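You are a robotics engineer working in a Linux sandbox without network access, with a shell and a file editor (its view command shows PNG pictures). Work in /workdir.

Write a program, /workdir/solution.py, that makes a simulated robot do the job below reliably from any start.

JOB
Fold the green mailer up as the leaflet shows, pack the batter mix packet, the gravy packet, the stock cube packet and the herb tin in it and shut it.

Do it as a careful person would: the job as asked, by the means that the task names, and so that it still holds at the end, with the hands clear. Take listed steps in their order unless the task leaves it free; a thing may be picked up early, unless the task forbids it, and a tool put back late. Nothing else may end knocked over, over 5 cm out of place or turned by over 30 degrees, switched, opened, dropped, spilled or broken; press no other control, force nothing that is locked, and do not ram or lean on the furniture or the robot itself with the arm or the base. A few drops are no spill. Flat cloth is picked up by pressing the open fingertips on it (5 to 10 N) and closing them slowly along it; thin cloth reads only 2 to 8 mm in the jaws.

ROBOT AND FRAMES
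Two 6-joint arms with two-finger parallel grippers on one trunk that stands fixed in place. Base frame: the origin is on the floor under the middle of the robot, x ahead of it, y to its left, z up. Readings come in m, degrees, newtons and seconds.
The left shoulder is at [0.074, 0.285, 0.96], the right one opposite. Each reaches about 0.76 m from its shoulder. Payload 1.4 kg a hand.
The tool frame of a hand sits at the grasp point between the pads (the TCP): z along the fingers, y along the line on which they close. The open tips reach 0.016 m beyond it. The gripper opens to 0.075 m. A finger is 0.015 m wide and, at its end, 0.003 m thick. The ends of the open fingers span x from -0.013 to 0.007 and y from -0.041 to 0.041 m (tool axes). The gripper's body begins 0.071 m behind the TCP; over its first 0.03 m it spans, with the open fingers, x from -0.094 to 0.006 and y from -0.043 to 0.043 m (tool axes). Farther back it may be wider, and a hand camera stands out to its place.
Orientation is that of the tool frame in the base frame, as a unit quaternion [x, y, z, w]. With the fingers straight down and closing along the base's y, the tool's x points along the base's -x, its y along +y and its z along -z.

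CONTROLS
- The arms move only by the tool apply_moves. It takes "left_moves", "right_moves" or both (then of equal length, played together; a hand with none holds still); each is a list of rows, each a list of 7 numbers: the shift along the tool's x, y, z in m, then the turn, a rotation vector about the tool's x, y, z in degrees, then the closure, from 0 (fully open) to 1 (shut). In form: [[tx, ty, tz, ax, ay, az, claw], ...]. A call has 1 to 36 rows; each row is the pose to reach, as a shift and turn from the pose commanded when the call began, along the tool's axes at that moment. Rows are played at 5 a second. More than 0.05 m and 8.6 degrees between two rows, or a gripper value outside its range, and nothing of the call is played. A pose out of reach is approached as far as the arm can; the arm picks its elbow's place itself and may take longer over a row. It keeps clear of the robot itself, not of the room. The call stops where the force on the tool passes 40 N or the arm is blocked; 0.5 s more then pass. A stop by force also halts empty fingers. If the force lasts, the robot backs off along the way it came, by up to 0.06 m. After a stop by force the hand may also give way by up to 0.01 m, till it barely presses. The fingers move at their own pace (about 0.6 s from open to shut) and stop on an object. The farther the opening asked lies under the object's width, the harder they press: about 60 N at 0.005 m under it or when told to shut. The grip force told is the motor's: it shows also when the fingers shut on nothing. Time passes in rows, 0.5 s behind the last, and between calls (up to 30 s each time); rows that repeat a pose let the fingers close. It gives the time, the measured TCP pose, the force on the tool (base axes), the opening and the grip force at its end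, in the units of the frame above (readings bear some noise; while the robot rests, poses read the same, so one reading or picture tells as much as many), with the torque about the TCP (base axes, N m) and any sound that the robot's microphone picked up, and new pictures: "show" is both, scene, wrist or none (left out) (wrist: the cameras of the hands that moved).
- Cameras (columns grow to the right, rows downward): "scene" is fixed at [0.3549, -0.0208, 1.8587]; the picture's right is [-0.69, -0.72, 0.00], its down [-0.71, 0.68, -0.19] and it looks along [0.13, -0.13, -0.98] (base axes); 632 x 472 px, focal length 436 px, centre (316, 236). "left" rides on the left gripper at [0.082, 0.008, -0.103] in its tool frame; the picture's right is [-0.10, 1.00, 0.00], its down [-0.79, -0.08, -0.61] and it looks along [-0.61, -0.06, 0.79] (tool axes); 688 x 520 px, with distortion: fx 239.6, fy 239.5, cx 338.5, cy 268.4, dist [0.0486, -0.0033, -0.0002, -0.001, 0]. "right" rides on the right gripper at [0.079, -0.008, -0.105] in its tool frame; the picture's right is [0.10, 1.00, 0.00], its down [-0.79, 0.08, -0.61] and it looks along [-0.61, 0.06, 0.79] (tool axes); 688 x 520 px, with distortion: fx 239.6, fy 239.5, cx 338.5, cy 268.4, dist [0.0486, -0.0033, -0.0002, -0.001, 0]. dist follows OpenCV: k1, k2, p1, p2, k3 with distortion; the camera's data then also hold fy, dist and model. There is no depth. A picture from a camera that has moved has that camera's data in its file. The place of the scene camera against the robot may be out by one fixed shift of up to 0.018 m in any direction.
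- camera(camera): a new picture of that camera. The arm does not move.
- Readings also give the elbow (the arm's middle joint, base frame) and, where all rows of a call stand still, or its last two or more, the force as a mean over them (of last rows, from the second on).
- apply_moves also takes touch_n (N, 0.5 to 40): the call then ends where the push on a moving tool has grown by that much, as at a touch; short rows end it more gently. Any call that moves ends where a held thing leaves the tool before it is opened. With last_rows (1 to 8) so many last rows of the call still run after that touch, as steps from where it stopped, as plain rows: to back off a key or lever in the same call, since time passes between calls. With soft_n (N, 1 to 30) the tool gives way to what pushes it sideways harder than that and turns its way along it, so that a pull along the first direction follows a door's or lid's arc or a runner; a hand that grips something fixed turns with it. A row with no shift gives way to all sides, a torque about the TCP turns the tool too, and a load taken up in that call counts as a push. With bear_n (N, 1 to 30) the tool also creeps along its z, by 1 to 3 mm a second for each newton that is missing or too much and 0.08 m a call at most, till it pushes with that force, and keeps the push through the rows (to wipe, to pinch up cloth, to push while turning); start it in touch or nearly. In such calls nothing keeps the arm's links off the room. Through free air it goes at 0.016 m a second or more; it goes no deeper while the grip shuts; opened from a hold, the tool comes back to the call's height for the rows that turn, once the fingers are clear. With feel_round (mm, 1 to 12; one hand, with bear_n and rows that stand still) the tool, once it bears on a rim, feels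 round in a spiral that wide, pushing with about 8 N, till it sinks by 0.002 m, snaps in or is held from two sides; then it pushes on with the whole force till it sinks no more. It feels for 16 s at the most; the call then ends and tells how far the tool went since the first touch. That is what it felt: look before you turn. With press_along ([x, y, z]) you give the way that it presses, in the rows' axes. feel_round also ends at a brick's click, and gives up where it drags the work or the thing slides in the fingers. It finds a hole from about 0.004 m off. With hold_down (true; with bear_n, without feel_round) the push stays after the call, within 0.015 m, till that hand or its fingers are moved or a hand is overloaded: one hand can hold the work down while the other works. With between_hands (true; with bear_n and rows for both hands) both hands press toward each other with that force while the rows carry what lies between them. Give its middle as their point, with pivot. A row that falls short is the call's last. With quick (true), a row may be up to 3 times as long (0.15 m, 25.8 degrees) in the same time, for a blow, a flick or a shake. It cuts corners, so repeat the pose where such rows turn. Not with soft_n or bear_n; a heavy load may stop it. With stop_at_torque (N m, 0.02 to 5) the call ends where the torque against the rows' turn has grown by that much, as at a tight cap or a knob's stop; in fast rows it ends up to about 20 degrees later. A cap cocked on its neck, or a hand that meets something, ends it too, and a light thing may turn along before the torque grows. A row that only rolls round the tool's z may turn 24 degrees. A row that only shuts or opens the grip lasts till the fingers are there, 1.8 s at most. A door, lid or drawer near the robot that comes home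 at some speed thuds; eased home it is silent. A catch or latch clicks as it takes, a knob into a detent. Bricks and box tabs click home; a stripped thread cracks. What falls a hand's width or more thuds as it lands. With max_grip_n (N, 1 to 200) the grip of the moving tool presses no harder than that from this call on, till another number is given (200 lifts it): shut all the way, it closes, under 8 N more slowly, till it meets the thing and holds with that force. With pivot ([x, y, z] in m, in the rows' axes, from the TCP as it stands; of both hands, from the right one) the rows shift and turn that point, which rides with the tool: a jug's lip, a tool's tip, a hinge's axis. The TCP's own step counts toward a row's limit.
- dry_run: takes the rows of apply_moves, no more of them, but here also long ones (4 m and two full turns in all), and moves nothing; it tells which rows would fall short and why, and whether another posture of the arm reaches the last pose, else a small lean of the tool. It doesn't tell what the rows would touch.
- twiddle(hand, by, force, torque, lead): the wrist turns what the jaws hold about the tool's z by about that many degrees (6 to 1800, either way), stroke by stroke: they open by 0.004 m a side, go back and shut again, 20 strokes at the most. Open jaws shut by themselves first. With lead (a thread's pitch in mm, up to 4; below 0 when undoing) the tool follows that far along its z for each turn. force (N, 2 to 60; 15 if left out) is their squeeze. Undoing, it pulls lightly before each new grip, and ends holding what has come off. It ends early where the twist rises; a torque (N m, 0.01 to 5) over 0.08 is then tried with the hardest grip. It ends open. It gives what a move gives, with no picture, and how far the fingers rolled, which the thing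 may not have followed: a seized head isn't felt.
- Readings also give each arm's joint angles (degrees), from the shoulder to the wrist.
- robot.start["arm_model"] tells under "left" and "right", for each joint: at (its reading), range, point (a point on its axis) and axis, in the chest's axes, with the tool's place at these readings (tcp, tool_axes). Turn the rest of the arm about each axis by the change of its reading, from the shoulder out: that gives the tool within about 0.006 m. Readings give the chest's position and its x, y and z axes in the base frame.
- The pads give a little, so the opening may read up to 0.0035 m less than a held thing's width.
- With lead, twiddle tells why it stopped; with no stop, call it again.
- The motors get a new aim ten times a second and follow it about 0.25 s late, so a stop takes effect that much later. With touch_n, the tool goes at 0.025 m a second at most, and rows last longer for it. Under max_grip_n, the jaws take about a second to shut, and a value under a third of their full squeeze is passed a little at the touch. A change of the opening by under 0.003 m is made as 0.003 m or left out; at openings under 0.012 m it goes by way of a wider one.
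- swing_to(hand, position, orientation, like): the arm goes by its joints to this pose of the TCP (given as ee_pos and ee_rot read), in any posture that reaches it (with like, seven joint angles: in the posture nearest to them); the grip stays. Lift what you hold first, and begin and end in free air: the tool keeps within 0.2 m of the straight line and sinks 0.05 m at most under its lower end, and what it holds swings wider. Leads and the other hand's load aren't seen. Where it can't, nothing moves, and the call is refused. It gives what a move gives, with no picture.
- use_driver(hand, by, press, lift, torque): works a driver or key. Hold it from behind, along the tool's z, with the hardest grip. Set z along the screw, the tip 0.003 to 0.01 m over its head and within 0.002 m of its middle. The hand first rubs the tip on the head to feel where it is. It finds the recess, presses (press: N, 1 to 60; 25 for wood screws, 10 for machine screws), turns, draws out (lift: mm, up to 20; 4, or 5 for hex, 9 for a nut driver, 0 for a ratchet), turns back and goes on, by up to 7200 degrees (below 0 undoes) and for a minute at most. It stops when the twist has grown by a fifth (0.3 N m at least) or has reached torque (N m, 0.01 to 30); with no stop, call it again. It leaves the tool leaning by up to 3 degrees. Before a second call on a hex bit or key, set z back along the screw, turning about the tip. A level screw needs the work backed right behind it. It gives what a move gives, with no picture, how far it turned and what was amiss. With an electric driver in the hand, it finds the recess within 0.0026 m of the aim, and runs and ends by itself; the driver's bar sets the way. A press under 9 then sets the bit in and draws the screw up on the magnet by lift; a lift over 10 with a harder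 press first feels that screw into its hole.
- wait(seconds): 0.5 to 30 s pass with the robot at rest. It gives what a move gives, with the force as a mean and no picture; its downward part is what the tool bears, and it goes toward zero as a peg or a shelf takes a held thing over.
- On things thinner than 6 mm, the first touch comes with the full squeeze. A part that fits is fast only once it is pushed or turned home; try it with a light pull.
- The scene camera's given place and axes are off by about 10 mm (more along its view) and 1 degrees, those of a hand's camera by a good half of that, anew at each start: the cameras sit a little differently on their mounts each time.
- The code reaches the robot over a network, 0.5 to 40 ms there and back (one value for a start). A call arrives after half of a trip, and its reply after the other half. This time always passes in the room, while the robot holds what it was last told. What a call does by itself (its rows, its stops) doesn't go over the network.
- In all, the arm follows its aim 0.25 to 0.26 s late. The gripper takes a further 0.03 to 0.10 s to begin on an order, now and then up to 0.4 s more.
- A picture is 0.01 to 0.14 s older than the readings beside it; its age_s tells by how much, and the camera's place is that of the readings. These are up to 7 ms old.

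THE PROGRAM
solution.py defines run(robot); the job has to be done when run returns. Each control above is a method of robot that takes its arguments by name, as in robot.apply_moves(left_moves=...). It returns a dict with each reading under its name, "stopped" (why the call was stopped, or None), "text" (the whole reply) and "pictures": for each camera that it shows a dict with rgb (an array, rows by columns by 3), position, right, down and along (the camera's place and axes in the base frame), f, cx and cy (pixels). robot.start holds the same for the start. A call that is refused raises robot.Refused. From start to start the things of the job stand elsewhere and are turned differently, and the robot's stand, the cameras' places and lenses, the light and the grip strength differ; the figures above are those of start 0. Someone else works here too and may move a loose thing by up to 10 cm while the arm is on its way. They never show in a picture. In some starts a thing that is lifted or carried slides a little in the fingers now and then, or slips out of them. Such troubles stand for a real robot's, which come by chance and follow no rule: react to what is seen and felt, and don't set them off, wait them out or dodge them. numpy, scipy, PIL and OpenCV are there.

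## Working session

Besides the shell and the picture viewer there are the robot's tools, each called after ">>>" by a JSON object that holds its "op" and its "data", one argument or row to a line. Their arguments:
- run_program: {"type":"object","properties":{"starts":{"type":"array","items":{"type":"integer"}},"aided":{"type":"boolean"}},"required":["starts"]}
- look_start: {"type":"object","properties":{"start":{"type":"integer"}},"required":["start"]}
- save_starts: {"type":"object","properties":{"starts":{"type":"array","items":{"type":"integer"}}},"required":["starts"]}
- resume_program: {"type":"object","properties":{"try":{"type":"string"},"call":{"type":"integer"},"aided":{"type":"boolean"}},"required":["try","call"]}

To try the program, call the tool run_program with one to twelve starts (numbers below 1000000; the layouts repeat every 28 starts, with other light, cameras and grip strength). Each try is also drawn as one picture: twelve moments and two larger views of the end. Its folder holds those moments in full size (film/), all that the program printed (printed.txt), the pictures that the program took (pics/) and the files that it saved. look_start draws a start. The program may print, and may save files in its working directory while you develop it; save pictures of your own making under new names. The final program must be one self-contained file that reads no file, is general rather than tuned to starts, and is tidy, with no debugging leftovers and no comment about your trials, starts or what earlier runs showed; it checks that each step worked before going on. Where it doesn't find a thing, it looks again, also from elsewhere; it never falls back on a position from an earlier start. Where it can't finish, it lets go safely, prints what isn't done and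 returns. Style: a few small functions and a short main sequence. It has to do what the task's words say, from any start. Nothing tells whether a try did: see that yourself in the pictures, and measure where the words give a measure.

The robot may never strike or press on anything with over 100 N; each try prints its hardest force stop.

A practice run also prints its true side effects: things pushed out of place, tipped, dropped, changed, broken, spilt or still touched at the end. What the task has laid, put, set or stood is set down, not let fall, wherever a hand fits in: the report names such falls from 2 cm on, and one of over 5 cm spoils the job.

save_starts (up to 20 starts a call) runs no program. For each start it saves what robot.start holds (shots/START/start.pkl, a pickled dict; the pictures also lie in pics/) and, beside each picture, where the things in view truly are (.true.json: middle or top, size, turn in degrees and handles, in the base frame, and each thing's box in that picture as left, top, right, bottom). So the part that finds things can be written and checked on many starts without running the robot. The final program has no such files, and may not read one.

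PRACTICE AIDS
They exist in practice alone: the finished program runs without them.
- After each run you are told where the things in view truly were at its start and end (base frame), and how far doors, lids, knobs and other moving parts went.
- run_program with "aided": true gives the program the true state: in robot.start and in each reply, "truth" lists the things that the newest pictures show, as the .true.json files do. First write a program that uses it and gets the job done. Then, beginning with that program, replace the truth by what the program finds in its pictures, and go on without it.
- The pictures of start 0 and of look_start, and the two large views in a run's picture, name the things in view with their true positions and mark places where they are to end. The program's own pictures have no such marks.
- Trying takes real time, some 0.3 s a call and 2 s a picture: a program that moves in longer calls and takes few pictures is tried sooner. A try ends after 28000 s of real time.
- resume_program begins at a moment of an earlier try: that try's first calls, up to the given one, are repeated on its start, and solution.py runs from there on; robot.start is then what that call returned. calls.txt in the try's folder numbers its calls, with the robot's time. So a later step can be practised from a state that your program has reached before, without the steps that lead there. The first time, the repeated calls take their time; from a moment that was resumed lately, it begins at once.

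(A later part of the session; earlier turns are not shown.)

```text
truly, parts that move: green mailer front wall turns from 90 (shut) to 0 (open) degrees: 0 at the start, 0 to 155.5 on the way, 89.6 at the end; green mailer right front ear turns from 90 (shut) to 0 (open) degrees: -0 at the start, -53.7 to 159.7 on the way, 89.6 at the end; green mailer right outer wall turns from 90 (shut) to 0 (open) degrees: 0 at the start, 0 to 90.4 on the way, 89.6 at the end; green mailer right wall top turns from 90 (shut) to 0 (open) degrees: 0 at the start, -0.3 to 98.6 on the way, 80.8 at the end; green mailer right inner wall turns from 90 (shut) to 0 (open) degrees: 0 at the start, -0.1 to 108 on the way, 98.5 at the end; green mailer back wall turns from 90 (shut) to 0 (open) degrees: -0 at the start, -0.1 to 158 on the way, 90 at the end; green mailer right back ear turns from 90 (shut) to 0 (open) degrees: 0 at the start, -61.7 to 155.8 on the way, 89.6 at the end; green mailer left front ear turns from 90 (shut) to 0 (open) degrees: -0 at the start, -60 to 165.1 on the way, 89.6 at the end
Stopped in pack_item: the gravy packet isn't where it was seen
Stopped in pack_item: stopped in row 1 (right hand): the force on the tool passed its limit at 44 N (the readings are from after the stop); the commanded pose is now the measured one
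Stopped in pack_item: out of reach, approached as far as the arm can: row 1 (row 1: the arm would meet the other arm; short by 0.035 m and 6.0 degrees)
EXC Stopped('out of reach, approached as far as the arm can: row 1 (row 1: the arm would meet the other arm; short by 0.023 m and 5.0 degrees)') [('withdraw', 829), ('move', 768), ('move', 950), ('pla

start 68: the program ran to its end; ended at 1363 s after 981 calls; force stops 1, the hardest at 40 N; side effects: none; picture: runs/123_start68/film.png
truly, at the start (base frame, m): green mailer middle [0.46, 0.295, 0.741], turned -121.0 degrees; batter mix packet middle [0.398, -0.112, 0.755], turned 111.0 degrees; green mailer inside top [0.464, 0.292, 0.743], turned -121.0 degrees; gravy packet middle [0.468, -0.089, 0.754], turned 106.0 degrees; stock cube packet middle [0.539, -0.066, 0.753], turned 110.0 degrees; herb tin middle [0.609, -0.043, 0.754], turned 105.0 degrees; green mailer right front ear middle [0.307, 0.229, 0.741], turned to -0.0 degrees (shut 90.0, open 0.0); green mailer right wall top middle [0.369, 0.143, 0.741], turned to 0.0 degrees (shut 90.0, open 0.0); green mailer right inner wall middle [0.351, 0.112, 0.741], turned to 0.0 degrees (shut 90.0, open 0.0); green mailer right outer wall middle [0.388, 0.174, 0.741], turned to 0.0 degrees (shut 90.0, open 0.0); green mailer front wall middle [0.375, 0.345, 0.741], turned to 0.0 degrees (shut 90.0, open 0.0); green mailer right back ear middle [0.475, 0.129, 0.741], turned to 0.0 degrees (shut 90.0, open 0.0); green mailer back wall middle [0.545, 0.244, 0.741], turned to -0.0 degrees (shut 90.0, open 0.0); green mailer right lid wing middle [0.568, 0.089, 0.741], turned to 0.0 degrees (shut 90.0, open 0.0); pot stand frame middle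 [0.605, -0.565, 0.749], turned -90.0 degrees; green mailer left front ear middle [0.446, 0.46, 0.741], turned to -0.0 degrees (shut 90.0, open 0.0)
truly, at the end (base frame, m): green mailer middle [0.37, 0.257, 0.741], turned -93.0 degrees; batter mix packet middle [0.354, 0.287, 0.754], turned -92.0 degrees; green mailer inside top [0.374, 0.257, 0.743], turned -93.0 degrees; gravy packet middle [0.407, 0.213, 0.753], turned 91.0 degrees; stock cube packet middle [0.41, 0.298, 0.752], turned -90.0 degrees; herb tin middle [0.35, 0.214, 0.753], turned -93.0 degrees; green mailer left lid wing middle [0.419, 0.376, 0.869], turned to -3.4 degrees (shut 90.0, open 0.0); green mailer right lid wing middle [0.405, 0.134, 0.868], turned to 3.4 degrees (shut 90.0, open 0.0); green mailer left wall top middle [0.374, 0.362, 0.807], turned to 82.1 degrees (shut 90.0, open 0.0); green mailer right wall top middle [0.365, 0.152, 0.807], turned to 87.7 degrees (shut 90.0, open 0.0); green mailer right outer wall middle [0.365, 0.149, 0.774], turned to 89.6 degrees (shut 90.0, open 0.0); green mailer left outer wall middle [0.375, 0.366, 0.774], turned to 89.6 degrees (shut 90.0, open 0.0); green mailer left inner wall middle [0.374, 0.358, 0.775], turned to 97.2 degrees (shut 90.0, open 0.0); green mailer right inner wall middle [0.365, 0.156, 0.775], turned to 91.7 degrees (shut 90.0, open 0.0); green mailer left front ear middle [0.338, 0.364, 0.773], turned to 89.6 degrees (shut 90.0, open 0.0); green mailer right back ear middle [0.401, 0.151, 0.772], turned to 89.6 degrees (shut 90.0, open 0.0)
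truly, parts that move: green mailer right front ear turns from 90 (shut) to 0 (open) degrees: -0 at the start, -34.6 to 156.9 on the way, 89.6 at the end; green mailer right wall top turns from 90 (shut) to 0 (open) degrees: 0 at the start, 0 to 99.4 on the way, 87.7 at the end; green mailer right inner wall turns from 90 (shut) to 0 (open) degrees: 0 at the start, 0 to 104.6 on the way, 91.7 at the end; green mailer right outer wall turns from 90 (shut) to 0 (open) degrees: 0 at the start, 0 to 90.4 on the way, 89.6 at the end; green mailer front wall turns from 90 (shut) to 0 (open) degrees: 0 at the start, 0 to 148.8 on the way, 89.3 at the end; green mailer right back ear turns from 90 (shut) to 0 (open) degrees: 0 at the start, -37.1 to 162.5 on the way, 89.6 at the end; green mailer back wall turns from 90 (shut) to 0 (open) degrees: -0 at the start, -0 to 150.9 on the way, 90.9 at the end; green mailer right lid wing turns from 90 (shut) to 0 (open) degrees: 0 at the start, -1.4 to 14.4 on the way, 3.4 at the end
Stopped in pack_item: stopped in row 1 (right hand): the force on the tool passed its limit at 40 N (the readings are from after the stop); the commanded pose is now the measured one
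Stopped in pack_item: stopped in row 2 (right hand): the arm was blocked (forearm on something outside); the commanded pose is now the measured one
== #981 fold_flaps right 3 t=1363 real=2286

start 72: the program ran to its end; ended at 1151 s after 839 calls; force stops 0; side effects: none; picture: runs/123_start72/film.png
truly, at the start (base frame, m): green mailer middle [0.331, 0.18, 0.741], turned -143.0 degrees; batter mix packet middle [0.404, -0.259, 0.755], turned 94.0 degrees; green mailer inside top [0.333, 0.177, 0.743], turned -143.0 degrees; gravy packet middle [0.478, -0.258, 0.754], turned 89.0 degrees; stock cube packet middle [0.552, -0.256, 0.753], turned 93.0 degrees; herb tin middle [0.626, -0.255, 0.754], turned 88.0 degrees; green mailer back wall middle [0.39, 0.1, 0.741], turned to -0.0 degrees (shut 90.0, open 0.0); green mailer right back ear middle [0.281, 0.021, 0.741], turned to 0.0 degrees (shut 90.0, open 0.0); green mailer right outer wall middle [0.218, 0.096, 0.741], turned to -0.0 degrees (shut 90.0, open 0.0); green mailer right wall top middle [0.189, 0.075, 0.741], turned to -0.0 degrees (shut 90.0, open 0.0); green mailer lid middle [0.448, 0.022, 0.741], turned to 0.0 degrees (shut 90.0, open 0.0); green mailer right lid wing middle [0.351, -0.051, 0.741], turned to 0.0 degrees (shut 90.0, open 0.0); green mailer right inner wall middle [0.16, 0.054, 0.741], turned to -0.0 degrees (shut 90.0, open 0.0); green mailer front wall middle [0.272, 0.259, 0.741], turned to 0.0 degrees (shut 90.0, open 0.0); green mailer right front ear middle [0.164, 0.178, 0.741], turned to -0.0 degrees (shut 90.0, open 0.0); green mailer left back ear middle [0.498, 0.182, 0.741], turned to 0.0 degrees (shut 90.0, open 0.0)
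truly, at the end (base frame, m): green mailer left wall top middle [0.395, 0.292, 0.807], turned to 83.5 degrees (shut 90.0, open 0.0); green mailer left outer wall middle [0.395, 0.295, 0.774], turned to 89.6 degrees (shut 90.0, open 0.0); green mailer left lid wing middle [0.395, 0.282, 0.78], turned to 94.1 degrees (shut 90.0, open 0.0); green mailer left inner wall middle [0.395, 0.288, 0.775], turned to 95.8 degrees (shut 90.0, open 0.0); green mailer right wall top middle [0.392, 0.081, 0.807], turned to 81.7 degrees (shut 90.0, open 0.0); green mailer right outer wall middle [0.392, 0.078, 0.774], turned to 89.6 degrees (shut 90.0, open 0.0); green mailer right inner wall middle [0.392, 0.085, 0.775], turned to 97.6 degrees (shut 90.0, open 0.0); green mailer right lid wing middle [0.392, 0.089, 0.78], turned to 89.5 degrees (shut 90.0, open 0.0); green mailer lid middle [0.394, 0.187, 0.804], turned to 90.8 degrees (shut 90.0, open 0.0); green mailer tuck flap middle [0.33, 0.188, 0.773], turned to 88.8 degrees (shut 90.0, open 0.0); green mailer front wall middle [0.327, 0.188, 0.774], turned to 89.2 degrees (shut 90.0, open 0.0); green mailer back wall middle [0.46, 0.186, 0.774], turned to 91.2 degrees (shut 90.0, open 0.0); small steel tray middle [0.512, -0.257, 0.746], turned 91.0 degrees
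truly, parts that move: green mailer back wall turns from 90 (shut) to 0 (open) degrees: -0 at the start, -0.1 to 151.8 on the way, 91.2 at the end; green mailer right back ear turns from 90 (shut) to 0 (open) degrees: 0 at the start, -41.3 to 158.7 on the way, 90 at the end; green mailer right outer wall turns from 90 (shut) to 0 (open) degrees: -0 at the start, -0 to 90.4 on the way, 89.6 at the end; green mailer right wall top turns from 90 (shut) to 0 (open) degrees: -0 at the start, -0.3 to 99 on the way, 81.7 at the end; green mailer lid turns from 90 (shut) to 0 (open) degrees: 0 at the start, -6.3 to 90.9 on the way, 90.8 at the end; green mailer right lid wing turns from 90 (shut) to 0 (open) degrees: 0 at the start, 0 to 155 on the way, 89.5 at the end; green mailer right inner wall turns from 90 (shut) to 0 (open) degrees: -0 at the start, -0.1 to 100.5 on the way, 97.6 at the end; green mailer front wall turns from 90 (shut) to 0 (open) degrees: 0 at the start, 0 to 154.6 on the way, 89.2 at the end
== #839 END t=1151 real=2013

start 74: the program ran to its end; ended at 148 s after 120 calls; force stops 0; side effects: none; picture: runs/123_start74/film.png
truly, at the start (base frame, m): green mailer middle [0.372, 0.208, 0.741], turned -85.0 degrees; batter mix packet middle [0.574, -0.131, 0.755], turned -86.0 degrees; green mailer inside top [0.376, 0.209, 0.743], turned -85.0 degrees; gravy packet middle [0.5, -0.132, 0.754], turned -91.0 degrees; stock cube packet middle [0.426, -0.133, 0.753], turned -87.0 degrees; herb tin middle [0.352, -0.134, 0.754], turned -92.0 degrees; green mailer front wall middle [0.274, 0.199, 0.741], turned to 0.0 degrees (shut 90.0, open 0.0); green mailer right front ear middle [0.287, 0.065, 0.741], turned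 to -0.0 degrees (shut 90.0, open 0.0); green mailer right outer wall middle [0.385, 0.068, 0.741], turned to 0.0 degrees (shut 90.0, open 0.0); green mailer left front ear middle [0.263, 0.334, 0.741], turned to -0.0 degrees (shut 90.0, open 0.0); green mailer right wall top middle [0.388, 0.032, 0.741], turned to 0.0 degrees (shut 90.0, open 0.0); green mailer back wall middle [0.471, 0.217, 0.741], turned to -0.0 degrees (shut 90.0, open 0.0); green mailer left outer wall middle [0.36, 0.349, 0.741], turned to 0.0 degrees (shut 90.0, open 0.0); green mailer right inner wall middle [0.391, -0.003, 0.741], turned to 0.0 degrees (shut 90.0, open 0.0); green mailer right back ear middle [0.482, 0.083, 0.741], turned to 0.0 degrees (shut 90.0, open 0.0); green mailer left wall top middle [0.356, 0.384, 0.741], turned to 0.0 degrees (shut 90.0, open 0.0)
truly, at the end (base frame, m): green mailer middle [0.373, 0.198, 0.742], turned -88.0 degrees; batter mix packet middle [0.574, -0.131, 0.755], turned -86.0 degrees; green mailer inside top [0.377, 0.198, 0.743], turned -88.0 degrees; gravy packet middle [0.5, -0.132, 0.754], turned -91.0 degrees; herb tin middle [0.352, -0.134, 0.754], turned -92.0 degrees; green mailer right wall top middle [0.38, 0.021, 0.742], turned to 0.1 degrees (shut 90.0, open 0.0); green mailer right inner wall middle [0.381, -0.014, 0.742], turned to 0.0 degrees (shut 90.0, open 0.0); green mailer right outer wall middle [0.378, 0.057, 0.742], turned to -0.0 degrees (shut 90.0, open 0.0); green mailer left inner wall middle [0.365, 0.41, 0.742], turned to 0.0 degrees (shut 90.0, open 0.0); green mailer left wall top middle [0.366, 0.375, 0.742], turned to 0.1 degrees (shut 90.0, open 0.0); green mailer right front ear middle [0.281, 0.059, 0.742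], turned to 0.3 degrees (shut 90.0, open 0.0); green mailer left outer wall middle [0.368, 0.339, 0.742], turned to 0.2 degrees (shut 90.0, open 0.0); green mailer left back ear middle [0.466, 0.336, 0.742], turned to 0.4 degrees (shut 90.0, open 0.0); green mailer left front ear middle [0.27, 0.329, 0.742], turned to 0.4 degrees (shut 90.0, open 0.0); green mailer right back ear middle [0.476, 0.067, 0.742], turned to 0.0 degrees (shut 90.0, open 0.0); small steel tray middle [0.466, -0.132, 0.746], turned -89.0 degrees
truly, parts that move: green mailer front wall turns from 90 (shut) to 0 (open) degrees: 0 at the start, 0 to 0 on the way, -0 at the end; green mailer right front ear turns from 90 (shut) to 0 (open) degrees: -0 at the start, -0 to 0.4 on the way, 0.3 at the end; green mailer right outer wall turns from 90 (shut) to 0 (open) degrees: 0 at the start, 0 to 0.1 on the way, -0 at the end; green mailer left front ear turns from 90 (shut) to 0 (open) degrees: -0 at the start, -0 to 0.4 on the way, 0.4 at the end; green mailer right wall top turns from 90 (shut) to 0 (open) degrees: 0 at the start, 0 to 0.1 on the way, 0.1 at the end; green mailer back wall turns from 90 (shut) to 0 (open) degrees: -0 at the start, -0 to -0 on the way, -0 at the end; green mailer left outer wall turns from 90 (shut) to 0 (open) degrees: 0 at the start, 0 to 1.1 on the way, 0.2 at the end; green mailer right inner wall turns from 90 (shut) to 0 (open) degrees: 0 at the start, 0 to 0 on the way, 0 at the end
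EXC Unfinished("slide blank didn't work") [('run', 1957), ('<lambda>', 1821)]

start 85: the program ran to its end; ended at 1088 s after 826 calls; force stops 0; side effects: none; picture: runs/123_start85/film.png
truly, at the start (base frame, m): green mailer middle [0.416, 0.127, 0.741], turned -109.0 degrees; batter mix packet middle [0.386, -0.205, 0.755], turned 83.0 degrees; green mailer inside top [0.42, 0.126, 0.743], turned -109.0 degrees; gravy packet middle [0.459, -0.218, 0.754], turned 78.0 degrees; stock cube packet middle [0.532, -0.231, 0.753], turned 82.0 degrees; herb tin middle [0.605, -0.245, 0.754], turned 77.0 degrees; green mailer right front ear middle [0.279, 0.032, 0.741], turned to -0.0 degrees (shut 90.0, open 0.0); green mailer right outer wall middle [0.37, -0.006, 0.741], turned to 0.0 degrees (shut 90.0, open 0.0); green mailer front wall middle [0.323, 0.16, 0.741], turned to 0.0 degrees (shut 90.0, open 0.0); green mailer right wall top middle [0.358, -0.04, 0.741], turned to 0.0 degrees (shut 90.0, open 0.0); green mailer right inner wall middle [0.346, -0.073, 0.741], turned to 0.0 degrees (shut 90.0, open 0.0); small steel tray middle [0.492, -0.224, 0.746], turned 80.0 degrees; green mailer right back ear middle [0.464, -0.033, 0.741], turned to 0.0 degrees (shut 90.0, open 0.0); green mailer back wall middle [0.51, 0.094, 0.741], turned to -0.0 degrees (shut 90.0, open 0.0); green mailer left front ear middle [0.368, 0.287, 0.741], turned to -0.0 degrees (shut 90.0, open 0.0); green mailer left outer wall middle [0.462, 0.26, 0.741], turned to 0.0 degrees (shut 90.0, open 0.0)
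truly, at the end (base frame, m): green mailer middle [0.388, 0.196, 0.741], turned -88.0 degrees; green mailer left wall top middle [0.385, 0.301, 0.807], turned to 81.1 degrees (shut 90.0, open 0.0); green mailer left outer wall middle [0.385, 0.304, 0.774], turned to 89.6 degrees (shut 90.0, open 0.0); green mailer left lid wing middle [0.385, 0.29, 0.78], turned to 95.5 degrees (shut 90.0, open 0.0); green mailer left inner wall middle [0.385, 0.297, 0.776], turned to 98.2 degrees (shut 90.0, open 0.0); green mailer right wall top middle [0.391, 0.09, 0.807], turned to 81.9 degrees (shut 90.0, open 0.0); green mailer right outer wall middle [0.391, 0.087, 0.774], turned to 89.6 degrees (shut 90.0, open 0.0); green mailer right inner wall middle [0.391, 0.094, 0.775], turned to 97.4 degrees (shut 90.0, open 0.0); green mailer right lid wing middle [0.39, 0.099, 0.78], turned to 91.6 degrees (shut 90.0, open 0.0); green mailer lid middle [0.388, 0.196, 0.804], turned to 90.8 degrees (shut 90.0, open 0.0); green mailer front wall middle [0.321, 0.194, 0.774], turned to 89.2 degrees (shut 90.0, open 0.0); green mailer tuck flap middle [0.324, 0.194, 0.773], turned to 88.8 degrees (shut 90.0, open 0.0); green mailer back wall middle [0.454, 0.197, 0.774], turned to 91.2 degrees (shut 90.0, open 0.0); small steel tray middle [0.492, -0.224, 0.746], turned 80.0 degrees
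truly, parts that move: green mailer right front ear turns from 90 (shut) to 0 (open) degrees: -0 at the start, -52.4 to 158.3 on the way, 89.6 at the end; green mailer right outer wall turns from 90 (shut) to 0 (open) degrees: 0 at the start, 0 to 90.4 on the way, 89.6 at the end; green mailer front wall turns from 90 (shut) to 0 (open) degrees: 0 at the start, 0 to 154.1 on the way, 89.2 at the end; green mailer right wall top turns from 90 (shut) to 0 (open) degrees: 0 at the start, -0.9 to 98.1 on the way, 81.9 at the end; green mailer right inner wall turns from 90 (shut) to 0 (open) degrees: 0 at the start, -0.7 to 100.8 on the way, 97.4 at the end; green mailer right back ear turns from 90 (shut) to 0 (open) degrees: 0 at the start, -40.2 to 158.1 on the way, 90 at the end; green mailer back wall turns from 90 (shut) to 0 (open) degrees: -0 at the start, -0.1 to 151.7 on the way, 91.2 at the end; green mailer left front ear turns from 90 (shut) to 0 (open) degrees: -0 at the start, -55.2 to 157.1 on the way, 89.6 at the end
== #826 END t=1087 real=1931

start 86: the program ran to its end; ended at 493 s after 353 calls; force stops 0; side effects: kit box front is still touched; picture: runs/123_start86/film.png
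truly, at the start (base frame, m): green mailer middle [0.401, 0.178, 0.741], turned -127.0 degrees; batter mix packet middle [0.578, -0.393, 0.755], turned -154.0 degrees; green mailer inside top [0.404, 0.176, 0.743], turned -127.0 degrees; gravy packet middle [0.548, -0.325, 0.754], turned -159.0 degrees; stock cube packet middle [0.519, -0.257, 0.753], turned -155.0 degrees; herb tin middle [0.49, -0.189, 0.754], turned -160.0 degrees; green mailer right outer wall middle [0.317, 0.065, 0.741], turned to 0.0 degrees (shut 90.0, open 0.0); green mailer right wall top middle [0.295, 0.037, 0.741], turned to 0.0 degrees (shut 90.0, open 0.0); green mailer right inner wall middle [0.274, 0.008, 0.741], turned to 0.0 degrees (shut 90.0, open 0.0); green mailer right front ear middle [0.242, 0.129, 0.741], turned to -0.0 degrees (shut 90.0, open 0.0); green mailer right back ear middle [0.399, 0.012, 0.741], turned to 0.0 degrees (shut 90.0, open 0.0); green mailer front wall middle [0.322, 0.237, 0.741], turned to 0.0 degrees (shut 90.0, open 0.0); green mailer back wall middle [0.48, 0.119, 0.741], turned to -0.0 degrees (shut 90.0, open 0.0); green mailer right lid wing middle [0.487, -0.037, 0.741], turned to 0.0 degrees (shut 90.0, open 0.0); green mailer lid middle [0.558, 0.061, 0.741], turned to 0.0 degrees (shut 90.0, open 0.0); green mailer left outer wall middle [0.485, 0.292, 0.741], turned to 0.0 degrees (shut 90.0, open 0.0)
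truly, at the end (base frame, m): green mailer middle [0.399, 0.186, 0.742], turned -85.0 degrees; batter mix packet middle [0.578, -0.393, 0.755], turned -154.0 degrees; green mailer inside top [0.403, 0.186, 0.743], turned -85.0 degrees; gravy packet middle [0.548, -0.325, 0.754], turned -159.0 degrees; stock cube packet middle [0.519, -0.257, 0.753], turned -155.0 degrees; herb tin middle [0.49, -0.189, 0.754], turned -160.0 degrees; green mailer front wall middle [0.333, 0.18, 0.774], turned to 90.1 degrees (shut 90.0, open 0.0); green mailer left front ear middle [0.352, 0.288, 0.773], turned to 88.2 degrees (shut 90.0, open 0.0); green mailer right inner wall middle [0.417, -0.001, 0.808], turned to 1.3 degrees (shut 90.0, open 0.0); green mailer left back ear middle [0.426, 0.293, 0.774], turned to 92.3 degrees (shut 90.0, open 0.0); green mailer left outer wall middle [0.385, 0.326, 0.742], turned to 0.1 degrees (shut 90.0, open 0.0); green mailer right wall top middle [0.414, 0.025, 0.785], turned to 1.3 degrees (shut 90.0, open 0.0); green mailer right lid wing middle [0.473, 0.071, 0.873], turned to 1.2 degrees (shut 90.0, open 0.0); green mailer back wall middle [0.466, 0.192, 0.774], turned to 88.5 degrees (shut 90.0, open 0.0); green mailer left wall top middle [0.382, 0.362, 0.742], turned to 0.1 degrees (shut 90.0, open 0.0); green mailer left lid wing middle [0.442, 0.31, 0.872], turned to 22.8 degrees (shut 90.0, open 0.0)
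truly, parts that move: green mailer right outer wall turns from 90 (shut) to 0 (open) degrees: 0 at the start, -0.2 to 80.4 on the way, 38.9 at the end; green mailer right wall top turns from 90 (shut) to 0 (open) degrees: 0 at the start, -1.3 to 10.7 on the way, 1.3 at the end; green mailer right inner wall turns from 90 (shut) to 0 (open) degrees: 0 at the start, -1.1 to 9.9 on the way, 1.3 at the end; green mailer right front ear turns from 90 (shut) to 0 (open) degrees: -0 at the start, -38.2 to 160.5 on the way, 91.5 at the end; green mailer right back ear turns from 90 (shut) to 0 (open) degrees: 0 at the start, -30.3 to 161.6 on the way, 92.8 at the end; green mailer front wall turns from 90 (shut) to 0 (open) degrees: 0 at the start, 0 to 149.6 on the way, 90.1 at the end; green mailer back wall turns from 90 (shut) to 0 (open) degrees: -0 at the start, -0.1 to 149 on the way, 88.5 at the end; green mailer right lid wing turns from 90 (shut) to 0 (open) degrees: 0 at the start, 0 to 1.6 on the way, 1.2 at the end
== #353 set_back right 3 t=493 real=864

start 88: the program ran to its end; ended at 201 s after 160 calls; force stops 0; side effects: none; picture: runs/123_start88/film.png
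truly, at the start (base frame, m): green mailer middle [0.298, 0.075, 0.741], turned -42.0 degrees; batter mix packet middle [0.422, -0.267, 0.755], turned 45.0 degrees; green mailer inside top [0.3, 0.078, 0.743], turned -42.0 degrees; gravy packet middle [0.471, -0.322, 0.754], turned 40.0 degrees; stock cube packet middle [0.52, -0.377, 0.753], turned 44.0 degrees; herb tin middle [0.57, -0.432, 0.754], turned 39.0 degrees; green mailer front wall middle [0.232, 0.002, 0.741], turned to 0.0 degrees (shut 90.0, open 0.0); green mailer right front ear middle [0.332, -0.087, 0.741], turned to -0.0 degrees (shut 90.0, open 0.0); green mailer right outer wall middle [0.402, -0.019, 0.741], turned to 0.0 degrees (shut 90.0, open 0.0); green mailer back wall middle [0.364, 0.149, 0.741], turned to -0.0 degrees (shut 90.0, open 0.0); green mailer left front ear middle [0.132, 0.093, 0.741], turned to -0.0 degrees (shut 90.0, open 0.0); green mailer left outer wall middle [0.193, 0.17, 0.741], turned to 0.0 degrees (shut 90.0, open 0.0); green mailer right wall top middle [0.429, -0.043, 0.741], turned to 0.0 degrees (shut 90.0, open 0.0); green mailer right back ear middle [0.463, 0.058, 0.741], turned to 0.0 degrees (shut 90.0, open 0.0); green mailer left wall top middle [0.166, 0.194, 0.741], turned to 0.0 degrees (shut 90.0, open 0.0); green mailer left back ear middle [0.263, 0.238, 0.741], turned to 0.0 degrees (shut 90.0, open 0.0)
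truly, at the end (base frame, m): green mailer middle [0.298, 0.075, 0.741], turned -42.0 degrees; batter mix packet middle [0.422, -0.267, 0.755], turned 45.0 degrees; green mailer inside top [0.3, 0.078, 0.743], turned -42.0 degrees; gravy packet middle [0.471, -0.322, 0.754], turned 40.0 degrees; stock cube packet middle [0.52, -0.377, 0.753], turned 44.0 degrees; herb tin middle [0.57, -0.432, 0.754], turned 39.0 degrees; green mailer right inner wall middle [0.455, -0.067, 0.741], turned to 0.0 degrees (shut 90.0, open 0.0); green mailer right wall top middle [0.429, -0.043, 0.741], turned to 0.0 degrees (shut 90.0, open 0.0); green mailer right outer wall middle [0.402, -0.019, 0.741], turned to 0.0 degrees (shut 90.0, open 0.0); green mailer right front ear middle [0.332, -0.087, 0.741], turned to -0.0 degrees (shut 90.0, open 0.0); green mailer left wall top middle [0.166, 0.194, 0.741], turned to 0.0 degrees (shut 90.0, open 0.0); green mailer left inner wall middle [0.14, 0.217, 0.741], turned to 0.0 degrees (shut 90.0, open 0.0); green mailer left outer wall middle [0.193, 0.17, 0.741], turned to 0.0 degrees (shut 90.0, open 0.0); green mailer left front ear middle [0.132, 0.093, 0.741], turned to -0.0 degrees (shut 90.0, open 0.0); green mailer right back ear middle [0.463, 0.058, 0.741], turned to 0.0 degrees (shut 90.0, open 0.0); green mailer left back ear middle [0.263, 0.238, 0.741], turned to 0.0 degrees (shut 90.0, open 0.0)
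truly, parts that move: green mailer front wall turns from 90 (shut) to 0 (open) degrees: 0 at the start, 0 to 0 on the way, 0 at the end; green mailer right front ear turns from 90 (shut) to 0 (open) degrees: -0 at the start, -0 to -0 on the way, -0 at the end; green mailer right outer wall turns from 90 (shut) to 0 (open) degrees: 0 at the start, 0 to 0 on the way, 0 at the end; green mailer back wall turns from 90 (shut) to 0 (open) degrees: -0 at the start, -0 to -0 on the way, -0 at the end; green mailer left front ear turns from 90 (shut) to 0 (open) degrees: -0 at the start, -0 to -0 on the way, -0 at the end; green mailer left outer wall turns from 90 (shut) to 0 (open) degrees: 0 at the start, 0 to 0 on the way, 0 at the end; green mailer right wall top turns from 90 (shut) to 0 (open) degrees: 0 at the start, 0 to 0 on the way, 0 at the end; green mailer right back ear turns from 90 (shut) to 0 (open) degrees: 0 at the start, 0 to 0 on the way, 0 at the end
Stopped in slide_blank: out of reach, approached as far as the arm can: row 1 (row 1: the arm would meet the robot's body; short by 0.004 m and 3.0 degrees)
Stopped in slide_blank: out of reach, approached as far as the arm can: row 1 (row 1: the arm would meet the robot's body; short by 0.011 m and 7.0 degrees)
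Stopped in slide_blank: out of reach, approached as far as the arm can: row 1 (row 1: the arm would meet the robot's body; short by 0.012 m and 7.0 degrees)
Stopped in slide_blank: out of reach, approached as far as the arm can: row 1 (row 1: the arm would meet the robot's body; short by 0.003 m and 2.0 degrees)
Stopped in slide_blank: out of reach, approached as far as the arm can: row 1 (row 1: the arm would meet the robot's body; short by 0.01 m and 6.0 degrees)
EXC Unfinished("slide blank didn't work") [('run', 1957), ('<lambda>', 1821)]

start 101: the program ran to its end; ended at 233 s after 144 calls; force stops 1, the hardest at 42 N; side effects: none; picture: runs/123_start101/film.png
truly, at the start (base frame, m): green mailer middle [0.301, 0.131, 0.741], turned -76.0 degrees; batter mix packet middle [0.6, -0.206, 0.755], turned -87.0 degrees; green mailer inside top [0.304, 0.132, 0.743], turned -76.0 degrees; gravy packet middle [0.526, -0.206, 0.754], turned -92.0 degrees; stock cube packet middle [0.452, -0.206, 0.753], turned -88.0 degrees; herb tin middle [0.378, -0.206, 0.754], turned -93.0 degrees; green mailer right front ear middle [0.238, -0.023, 0.741], turned to -0.0 degrees (shut 90.0, open 0.0); green mailer right outer wall middle [0.335, -0.005, 0.741], turned to 0.0 degrees (shut 90.0, open 0.0); green mailer front wall middle [0.205, 0.107, 0.741], turned to 0.0 degrees (shut 90.0, open 0.0); green mailer right wall top middle [0.343, -0.04, 0.741], turned to 0.0 degrees (shut 90.0, open 0.0); green mailer right inner wall middle [0.352, -0.075, 0.741], turned to 0.0 degrees (shut 90.0, open 0.0); small steel tray middle [0.492, -0.206, 0.746], turned -90.0 degrees; green mailer right back ear middle [0.428, 0.024, 0.741], turned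 to 0.0 degrees (shut 90.0, open 0.0); green mailer back wall middle [0.397, 0.155, 0.741], turned to -0.0 degrees (shut 90.0, open 0.0); green mailer left front ear middle [0.173, 0.239, 0.741], turned to -0.0 degrees (shut 90.0, open 0.0); green mailer left outer wall middle [0.266, 0.268, 0.741], turned to 0.0 degrees (shut 90.0, open 0.0)
truly, at the end (base frame, m): green mailer middle [0.375, 0.184, 0.741], turned -121.0 degrees; batter mix packet middle [0.6, -0.206, 0.755], turned -87.0 degrees; green mailer inside top [0.379, 0.182, 0.743], turned -121.0 degrees; gravy packet middle [0.526, -0.206, 0.754], turned -92.0 degrees; stock cube packet middle [0.452, -0.206, 0.753], turned -88.0 degrees; herb tin middle [0.378, -0.206, 0.754], turned -93.0 degrees; green mailer right inner wall middle [0.265, 0.003, 0.742], turned to 0.0 degrees (shut 90.0, open 0.0); green mailer right wall top middle [0.283, 0.033, 0.742], turned to 0.1 degrees (shut 90.0, open 0.0); green mailer left front ear middle [0.362, 0.35, 0.742], turned to 1.2 degrees (shut 90.0, open 0.0); green mailer left wall top middle [0.467, 0.335, 0.742], turned to -0.0 degrees (shut 90.0, open 0.0); green mailer left outer wall middle [0.449, 0.304, 0.742], turned to 0.1 degrees (shut 90.0, open 0.0); green mailer left inner wall middle [0.486, 0.365, 0.742], turned to 0.0 degrees (shut 90.0, open 0.0); green mailer right outer wall middle [0.302, 0.063, 0.742], turned to 0.0 degrees (shut 90.0, open 0.0); green mailer right front ear middle [0.221, 0.119, 0.742], turned to 1.2 degrees (shut 90.0, open 0.0); green mailer right back ear middle [0.388, 0.018, 0.742], turned to 0.1 degrees (shut 90.0, open 0.0); green mailer left back ear middle [0.529, 0.248, 0.742], turned to 0.2 degrees (shut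 90.0, open 0.0)
truly, parts that move: green mailer right front ear turns from 90 (shut) to 0 (open) degrees: -0 at the start, -0 to 1.2 on the way, 1.2 at the end; green mailer right outer wall turns from 90 (shut) to 0 (open) degrees: 0 at the start, 0 to 1.2 on the way, 0 at the end; green mailer front wall turns from 90 (shut) to 0 (open) degrees: 0 at the start, 0 to 1.9 on the way, 0 at the end; green mailer right wall top turns from 90 (shut) to 0 (open) degrees: 0 at the start, 0 to 0.1 on the way, 0.1 at the end; green mailer right inner wall turns from 90 (shut) to 0 (open) degrees: 0 at the start, 0 to 0 on the way, 0 at the end; green mailer right back ear turns from 90 (shut) to 0 (open) degrees: 0 at the start, 0 to 0.1 on the way, 0.1 at the end; green mailer back wall turns from 90 (shut) to 0 (open) degrees: -0 at the start, -0 to -0 on the way, -0 at the end; green mailer left front ear turns from 90 (shut) to 0 (open) degrees: -0 at the start, -0 to 1.2 on the way, 1.2 at the end
Stopped in lift_front_edge: stopped in row 13 (left hand): the force on the tool passed its limit at 42 N (the readings are from after the stop); the commanded pose is now the measured one
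EXC Unfinished("lift front edge didn't work") [('run', 1957), ('<lambda>', 1822), ('raise_front', 1188)]

start 109: the program ran to its end; ended at 1197 s after 877 calls; force stops 0; side effects: none; picture: runs/123_start109/film.png
truly, at the start (base frame, m): green mailer middle [0.461, 0.276, 0.741], turned -84.0 degrees; batter mix packet middle [0.385, -0.156, 0.755], turned 80.0 degrees; green mailer inside top [0.465, 0.276, 0.743], turned -84.0 degrees; gravy packet middle [0.457, -0.172, 0.754], turned 75.0 degrees; stock cube packet middle [0.529, -0.188, 0.753], turned 79.0 degrees; herb tin middle [0.602, -0.204, 0.754], turned 74.0 degrees; green mailer right front ear middle [0.378, 0.131, 0.741], turned to -0.0 degrees (shut 90.0, open 0.0); green mailer front wall middle [0.362, 0.265, 0.741], turned to 0.0 degrees (shut 90.0, open 0.0); green mailer right outer wall middle [0.476, 0.136, 0.741], turned to 0.0 degrees (shut 90.0, open 0.0); green mailer right wall top middle [0.479, 0.1, 0.741], turned to 0.0 degrees (shut 90.0, open 0.0); green mailer right inner wall middle [0.483, 0.065, 0.741], turned to 0.0 degrees (shut 90.0, open 0.0); green mailer right back ear middle [0.572, 0.152, 0.741], turned to 0.0 degrees (shut 90.0, open 0.0); green mailer left front ear middle [0.349, 0.4, 0.741], turned to -0.0 degrees (shut 90.0, open 0.0); green mailer back wall middle [0.559, 0.286, 0.741], turned to -0.0 degrees (shut 90.0, open 0.0); green mailer left outer wall middle [0.446, 0.416, 0.741], turned to 0.0 degrees (shut 90.0, open 0.0); green mailer left wall top middle [0.442, 0.452, 0.741], turned to 0.0 degrees (shut 90.0, open 0.0)
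truly, at the end (base frame, m): green mailer left wall top middle [0.37, 0.301, 0.807], turned to 82.3 degrees (shut 90.0, open 0.0); green mailer left outer wall middle [0.37, 0.304, 0.774], turned to 89.6 degrees (shut 90.0, open 0.0); green mailer left lid wing middle [0.37, 0.292, 0.78], turned to 91.4 degrees (shut 90.0, open 0.0); green mailer left inner wall middle [0.37, 0.297, 0.775], turned to 97.0 degrees (shut 90.0, open 0.0); green mailer right wall top middle [0.374, 0.09, 0.807], turned to 81.7 degrees (shut 90.0, open 0.0); green mailer right outer wall middle [0.374, 0.087, 0.774], turned to 89.6 degrees (shut 90.0, open 0.0); green mailer right inner wall middle [0.374, 0.094, 0.775], turned to 97.6 degrees (shut 90.0, open 0.0); green mailer right lid wing middle [0.373, 0.099, 0.78], turned to 92.0 degrees (shut 90.0, open 0.0); green mailer lid middle [0.372, 0.196, 0.804], turned to 90.8 degrees (shut 90.0, open 0.0); green mailer tuck flap middle [0.308, 0.194, 0.773], turned to 88.8 degrees (shut 90.0, open 0.0); green mailer front wall middle [0.305, 0.194, 0.774], turned to 89.2 degrees (shut 90.0, open 0.0); green mailer back wall middle [0.438, 0.197, 0.774], turned to 91.2 degrees (shut 90.0, open 0.0); small steel tray middle [0.49, -0.18, 0.746], turned 78.0 degrees
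truly, parts that move: green mailer right front ear turns from 90 (shut) to 0 (open) degrees: -0 at the start, -36.7 to 158.7 on the way, 89.6 at the end; green mailer front wall turns from 90 (shut) to 0 (open) degrees: 0 at the start, 0 to 149.2 on the way, 89.2 at the end; green mailer right outer wall turns from 90 (shut) to 0 (open) degrees: 0 at the start, 0 to 90.4 on the way, 89.6 at the end; green mailer right wall top turns from 90 (shut) to 0 (open) degrees: 0 at the start, 0 to 98.2 on the way, 81.7 at the end; green mailer right inner wall turns from 90 (shut) to 0 (open) degrees: 0 at the start, -0.1 to 100.2 on the way, 97.6 at the end; green mailer right back ear turns from 90 (shut) to 0 (open) degrees: 0 at the start, -42.8 to 156.5 on the way, 90 at the end; green mailer left front ear turns from 90 (shut) to 0 (open) degrees: -0 at the start, -36.7 to 156.3 on the way, 89.6 at the end; green mailer back wall turns from 90 (shut) to 0 (open) degrees: -0 at the start, -0.1 to 152.1 on the way, 91.2 at the end
== #877 END t=1196 real=2075

start 111: the program ran to its end; ended at 249 s after 161 calls; force stops 0; side effects: none; picture: runs/123_start111/film.png
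truly, at the start (base frame, m): green mailer middle [0.372, 0.143, 0.741], turned -79.0 degrees; batter mix packet middle [0.325, -0.185, 0.755], turned -17.0 degrees; green mailer inside top [0.376, 0.144, 0.743], turned -79.0 degrees; gravy packet middle [0.299, -0.254, 0.754], turned -22.0 degrees; stock cube packet middle [0.274, -0.324, 0.753], turned -18.0 degrees; herb tin middle [0.248, -0.393, 0.754], turned -23.0 degrees; green mailer right front ear middle [0.301, -0.007, 0.741], turned to -0.0 degrees (shut 90.0, open 0.0); small steel tray middle [0.287, -0.286, 0.746], turned -20.0 degrees; green mailer front wall middle [0.275, 0.125, 0.741], turned to 0.0 degrees (shut 90.0, open 0.0); green mailer right outer wall middle [0.398, 0.005, 0.741], turned to 0.0 degrees (shut 90.0, open 0.0); green mailer right wall top middle [0.405, -0.03, 0.741], turned to 0.0 degrees (shut 90.0, open 0.0); green mailer right inner wall middle [0.411, -0.065, 0.741], turned to 0.0 degrees (shut 90.0, open 0.0); green mailer left front ear middle [0.251, 0.258, 0.741], turned to -0.0 degrees (shut 90.0, open 0.0); green mailer right back ear middle [0.493, 0.029, 0.741], turned to 0.0 degrees (shut 90.0, open 0.0); green mailer back wall middle [0.469, 0.162, 0.741], turned to -0.0 degrees (shut 90.0, open 0.0); green mailer left outer wall middle [0.346, 0.282, 0.741], turned to 0.0 degrees (shut 90.0, open 0.0)
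truly, at the end (base frame, m): green mailer middle [0.381, 0.152, 0.741], turned -120.0 degrees; batter mix packet middle [0.325, -0.185, 0.755], turned -17.0 degrees; green mailer inside top [0.385, 0.15, 0.743], turned -120.0 degrees; gravy packet middle [0.299, -0.254, 0.754], turned -22.0 degrees; stock cube packet middle [0.274, -0.324, 0.753], turned -18.0 degrees; herb tin middle [0.248, -0.393, 0.754], turned -23.0 degrees; green mailer right inner wall middle [0.276, -0.033, 0.742], turned to 0.1 degrees (shut 90.0, open 0.0); green mailer right wall top middle [0.294, -0.002, 0.742], turned to 0.1 degrees (shut 90.0, open 0.0); green mailer right outer wall middle [0.312, 0.029, 0.742], turned to 0.0 degrees (shut 90.0, open 0.0); green mailer left front ear middle [0.363, 0.317, 0.742], turned to 0.9 degrees (shut 90.0, open 0.0); green mailer left wall top middle [0.469, 0.305, 0.742], turned to 0.0 degrees (shut 90.0, open 0.0); green mailer right front ear middle [0.23, 0.083, 0.742], turned to 0.9 degrees (shut 90.0, open 0.0); green mailer left inner wall middle [0.486, 0.336, 0.742], turned to 0.1 degrees (shut 90.0, open 0.0); green mailer left outer wall middle [0.451, 0.274, 0.742], turned to 0.1 degrees (shut 90.0, open 0.0); green mailer right back ear middle [0.4, -0.014, 0.742], turned to 0.1 degrees (shut 90.0, open 0.0); green mailer left back ear middle [0.533, 0.221, 0.742], turned to 0.3 degrees (shut 90.0, open 0.0)
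truly, parts that move: green mailer right front ear turns from 90 (shut) to 0 (open) degrees: -0 at the start, -0 to 1.1 on the way, 0.9 at the end; green mailer front wall turns from 90 (shut) to 0 (open) degrees: 0 at the start, -0.1 to 1.8 on the way, 0 at the end; green mailer right outer wall turns from 90 (shut) to 0 (open) degrees: 0 at the start, 0 to 0.2 on the way, 0 at the end; green mailer right wall top turns from 90 (shut) to 0 (open) degrees: 0 at the start, 0 to 0.1 on the way, 0.1 at the end; green mailer right inner wall turns from 90 (shut) to 0 (open) degrees: 0 at the start, 0 to 0.1 on the way, 0.1 at the end; green mailer left front ear turns from 90 (shut) to 0 (open) degrees: -0 at the start, -0 to 1.2 on the way, 0.9 at the end; green mailer right back ear turns from 90 (shut) to 0 (open) degrees: 0 at the start, 0 to 0.2 on the way, 0.1 at the end; green mailer back wall turns from 90 (shut) to 0 (open) degrees: -0 at the start, -0.1 to -0 on the way, 0 at the end
Stopped in lift_front_edge: stopped in row 4 (left hand): the arm was blocked; the commanded pose is now the measured one
Stopped in lift_front_edge: stopped in row 14 (left hand): the arm was blocked; the commanded pose is now the measured one
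EXC Unfinished("lift front edge didn't work") [('run', 1957), ('<lambda>', 1822), ('raise_front', 1188)]
```

```bash
cd /workdir; ls; ls src dev; wc -l src/*.py; ls runs | tail -15
```

```text
dev
pics
runs
shots
solution.py
src
src_091
src_094
src_100
src_109
src_115
src_119
src_122
start0
view
dev:
__pycache__
areas.py
best.pkl
boxm.py
brief.sh
build.sh
cam.py
capfit.py
caps.pkl
cmplook.py
col.py
core.py
dry.pkl
ed.py
errfit.py
evalook.py
findtest.py
fit0.py
inbox.py
items.py
jl.py
kin.py
layouts.pkl
lib.py
lid.txt
loctest.py
mk.sh
mock.py
mock2.py
mont.py
ops.py
pk.txt
plan.py
poses.pkl
refine.py
relook.py
seg.sh
sh2.sh
sh3.sh
show.sh
snaps.py
st.py
sum.sh
tints.pkl
vis.py
wrap.py

src:
a_base.py
b_model.py
c_track.py
d_rig.py
e_fold.py
f_pack.py
g_main.py
  182 src/a_base.py
  125 src/b_model.py
  330 src/c_track.py
  319 src/d_rig.py
  614 src/e_fold.py
  244 src/f_pack.py
   27 src/g_main.py
 1841 total
122_start72
122_start74
122_start76
123_start101
123_start109
123_start111
123_start59
123_start65
123_start66
123_start68
123_start72
123_start74
123_start85
123_start86
123_start88
```

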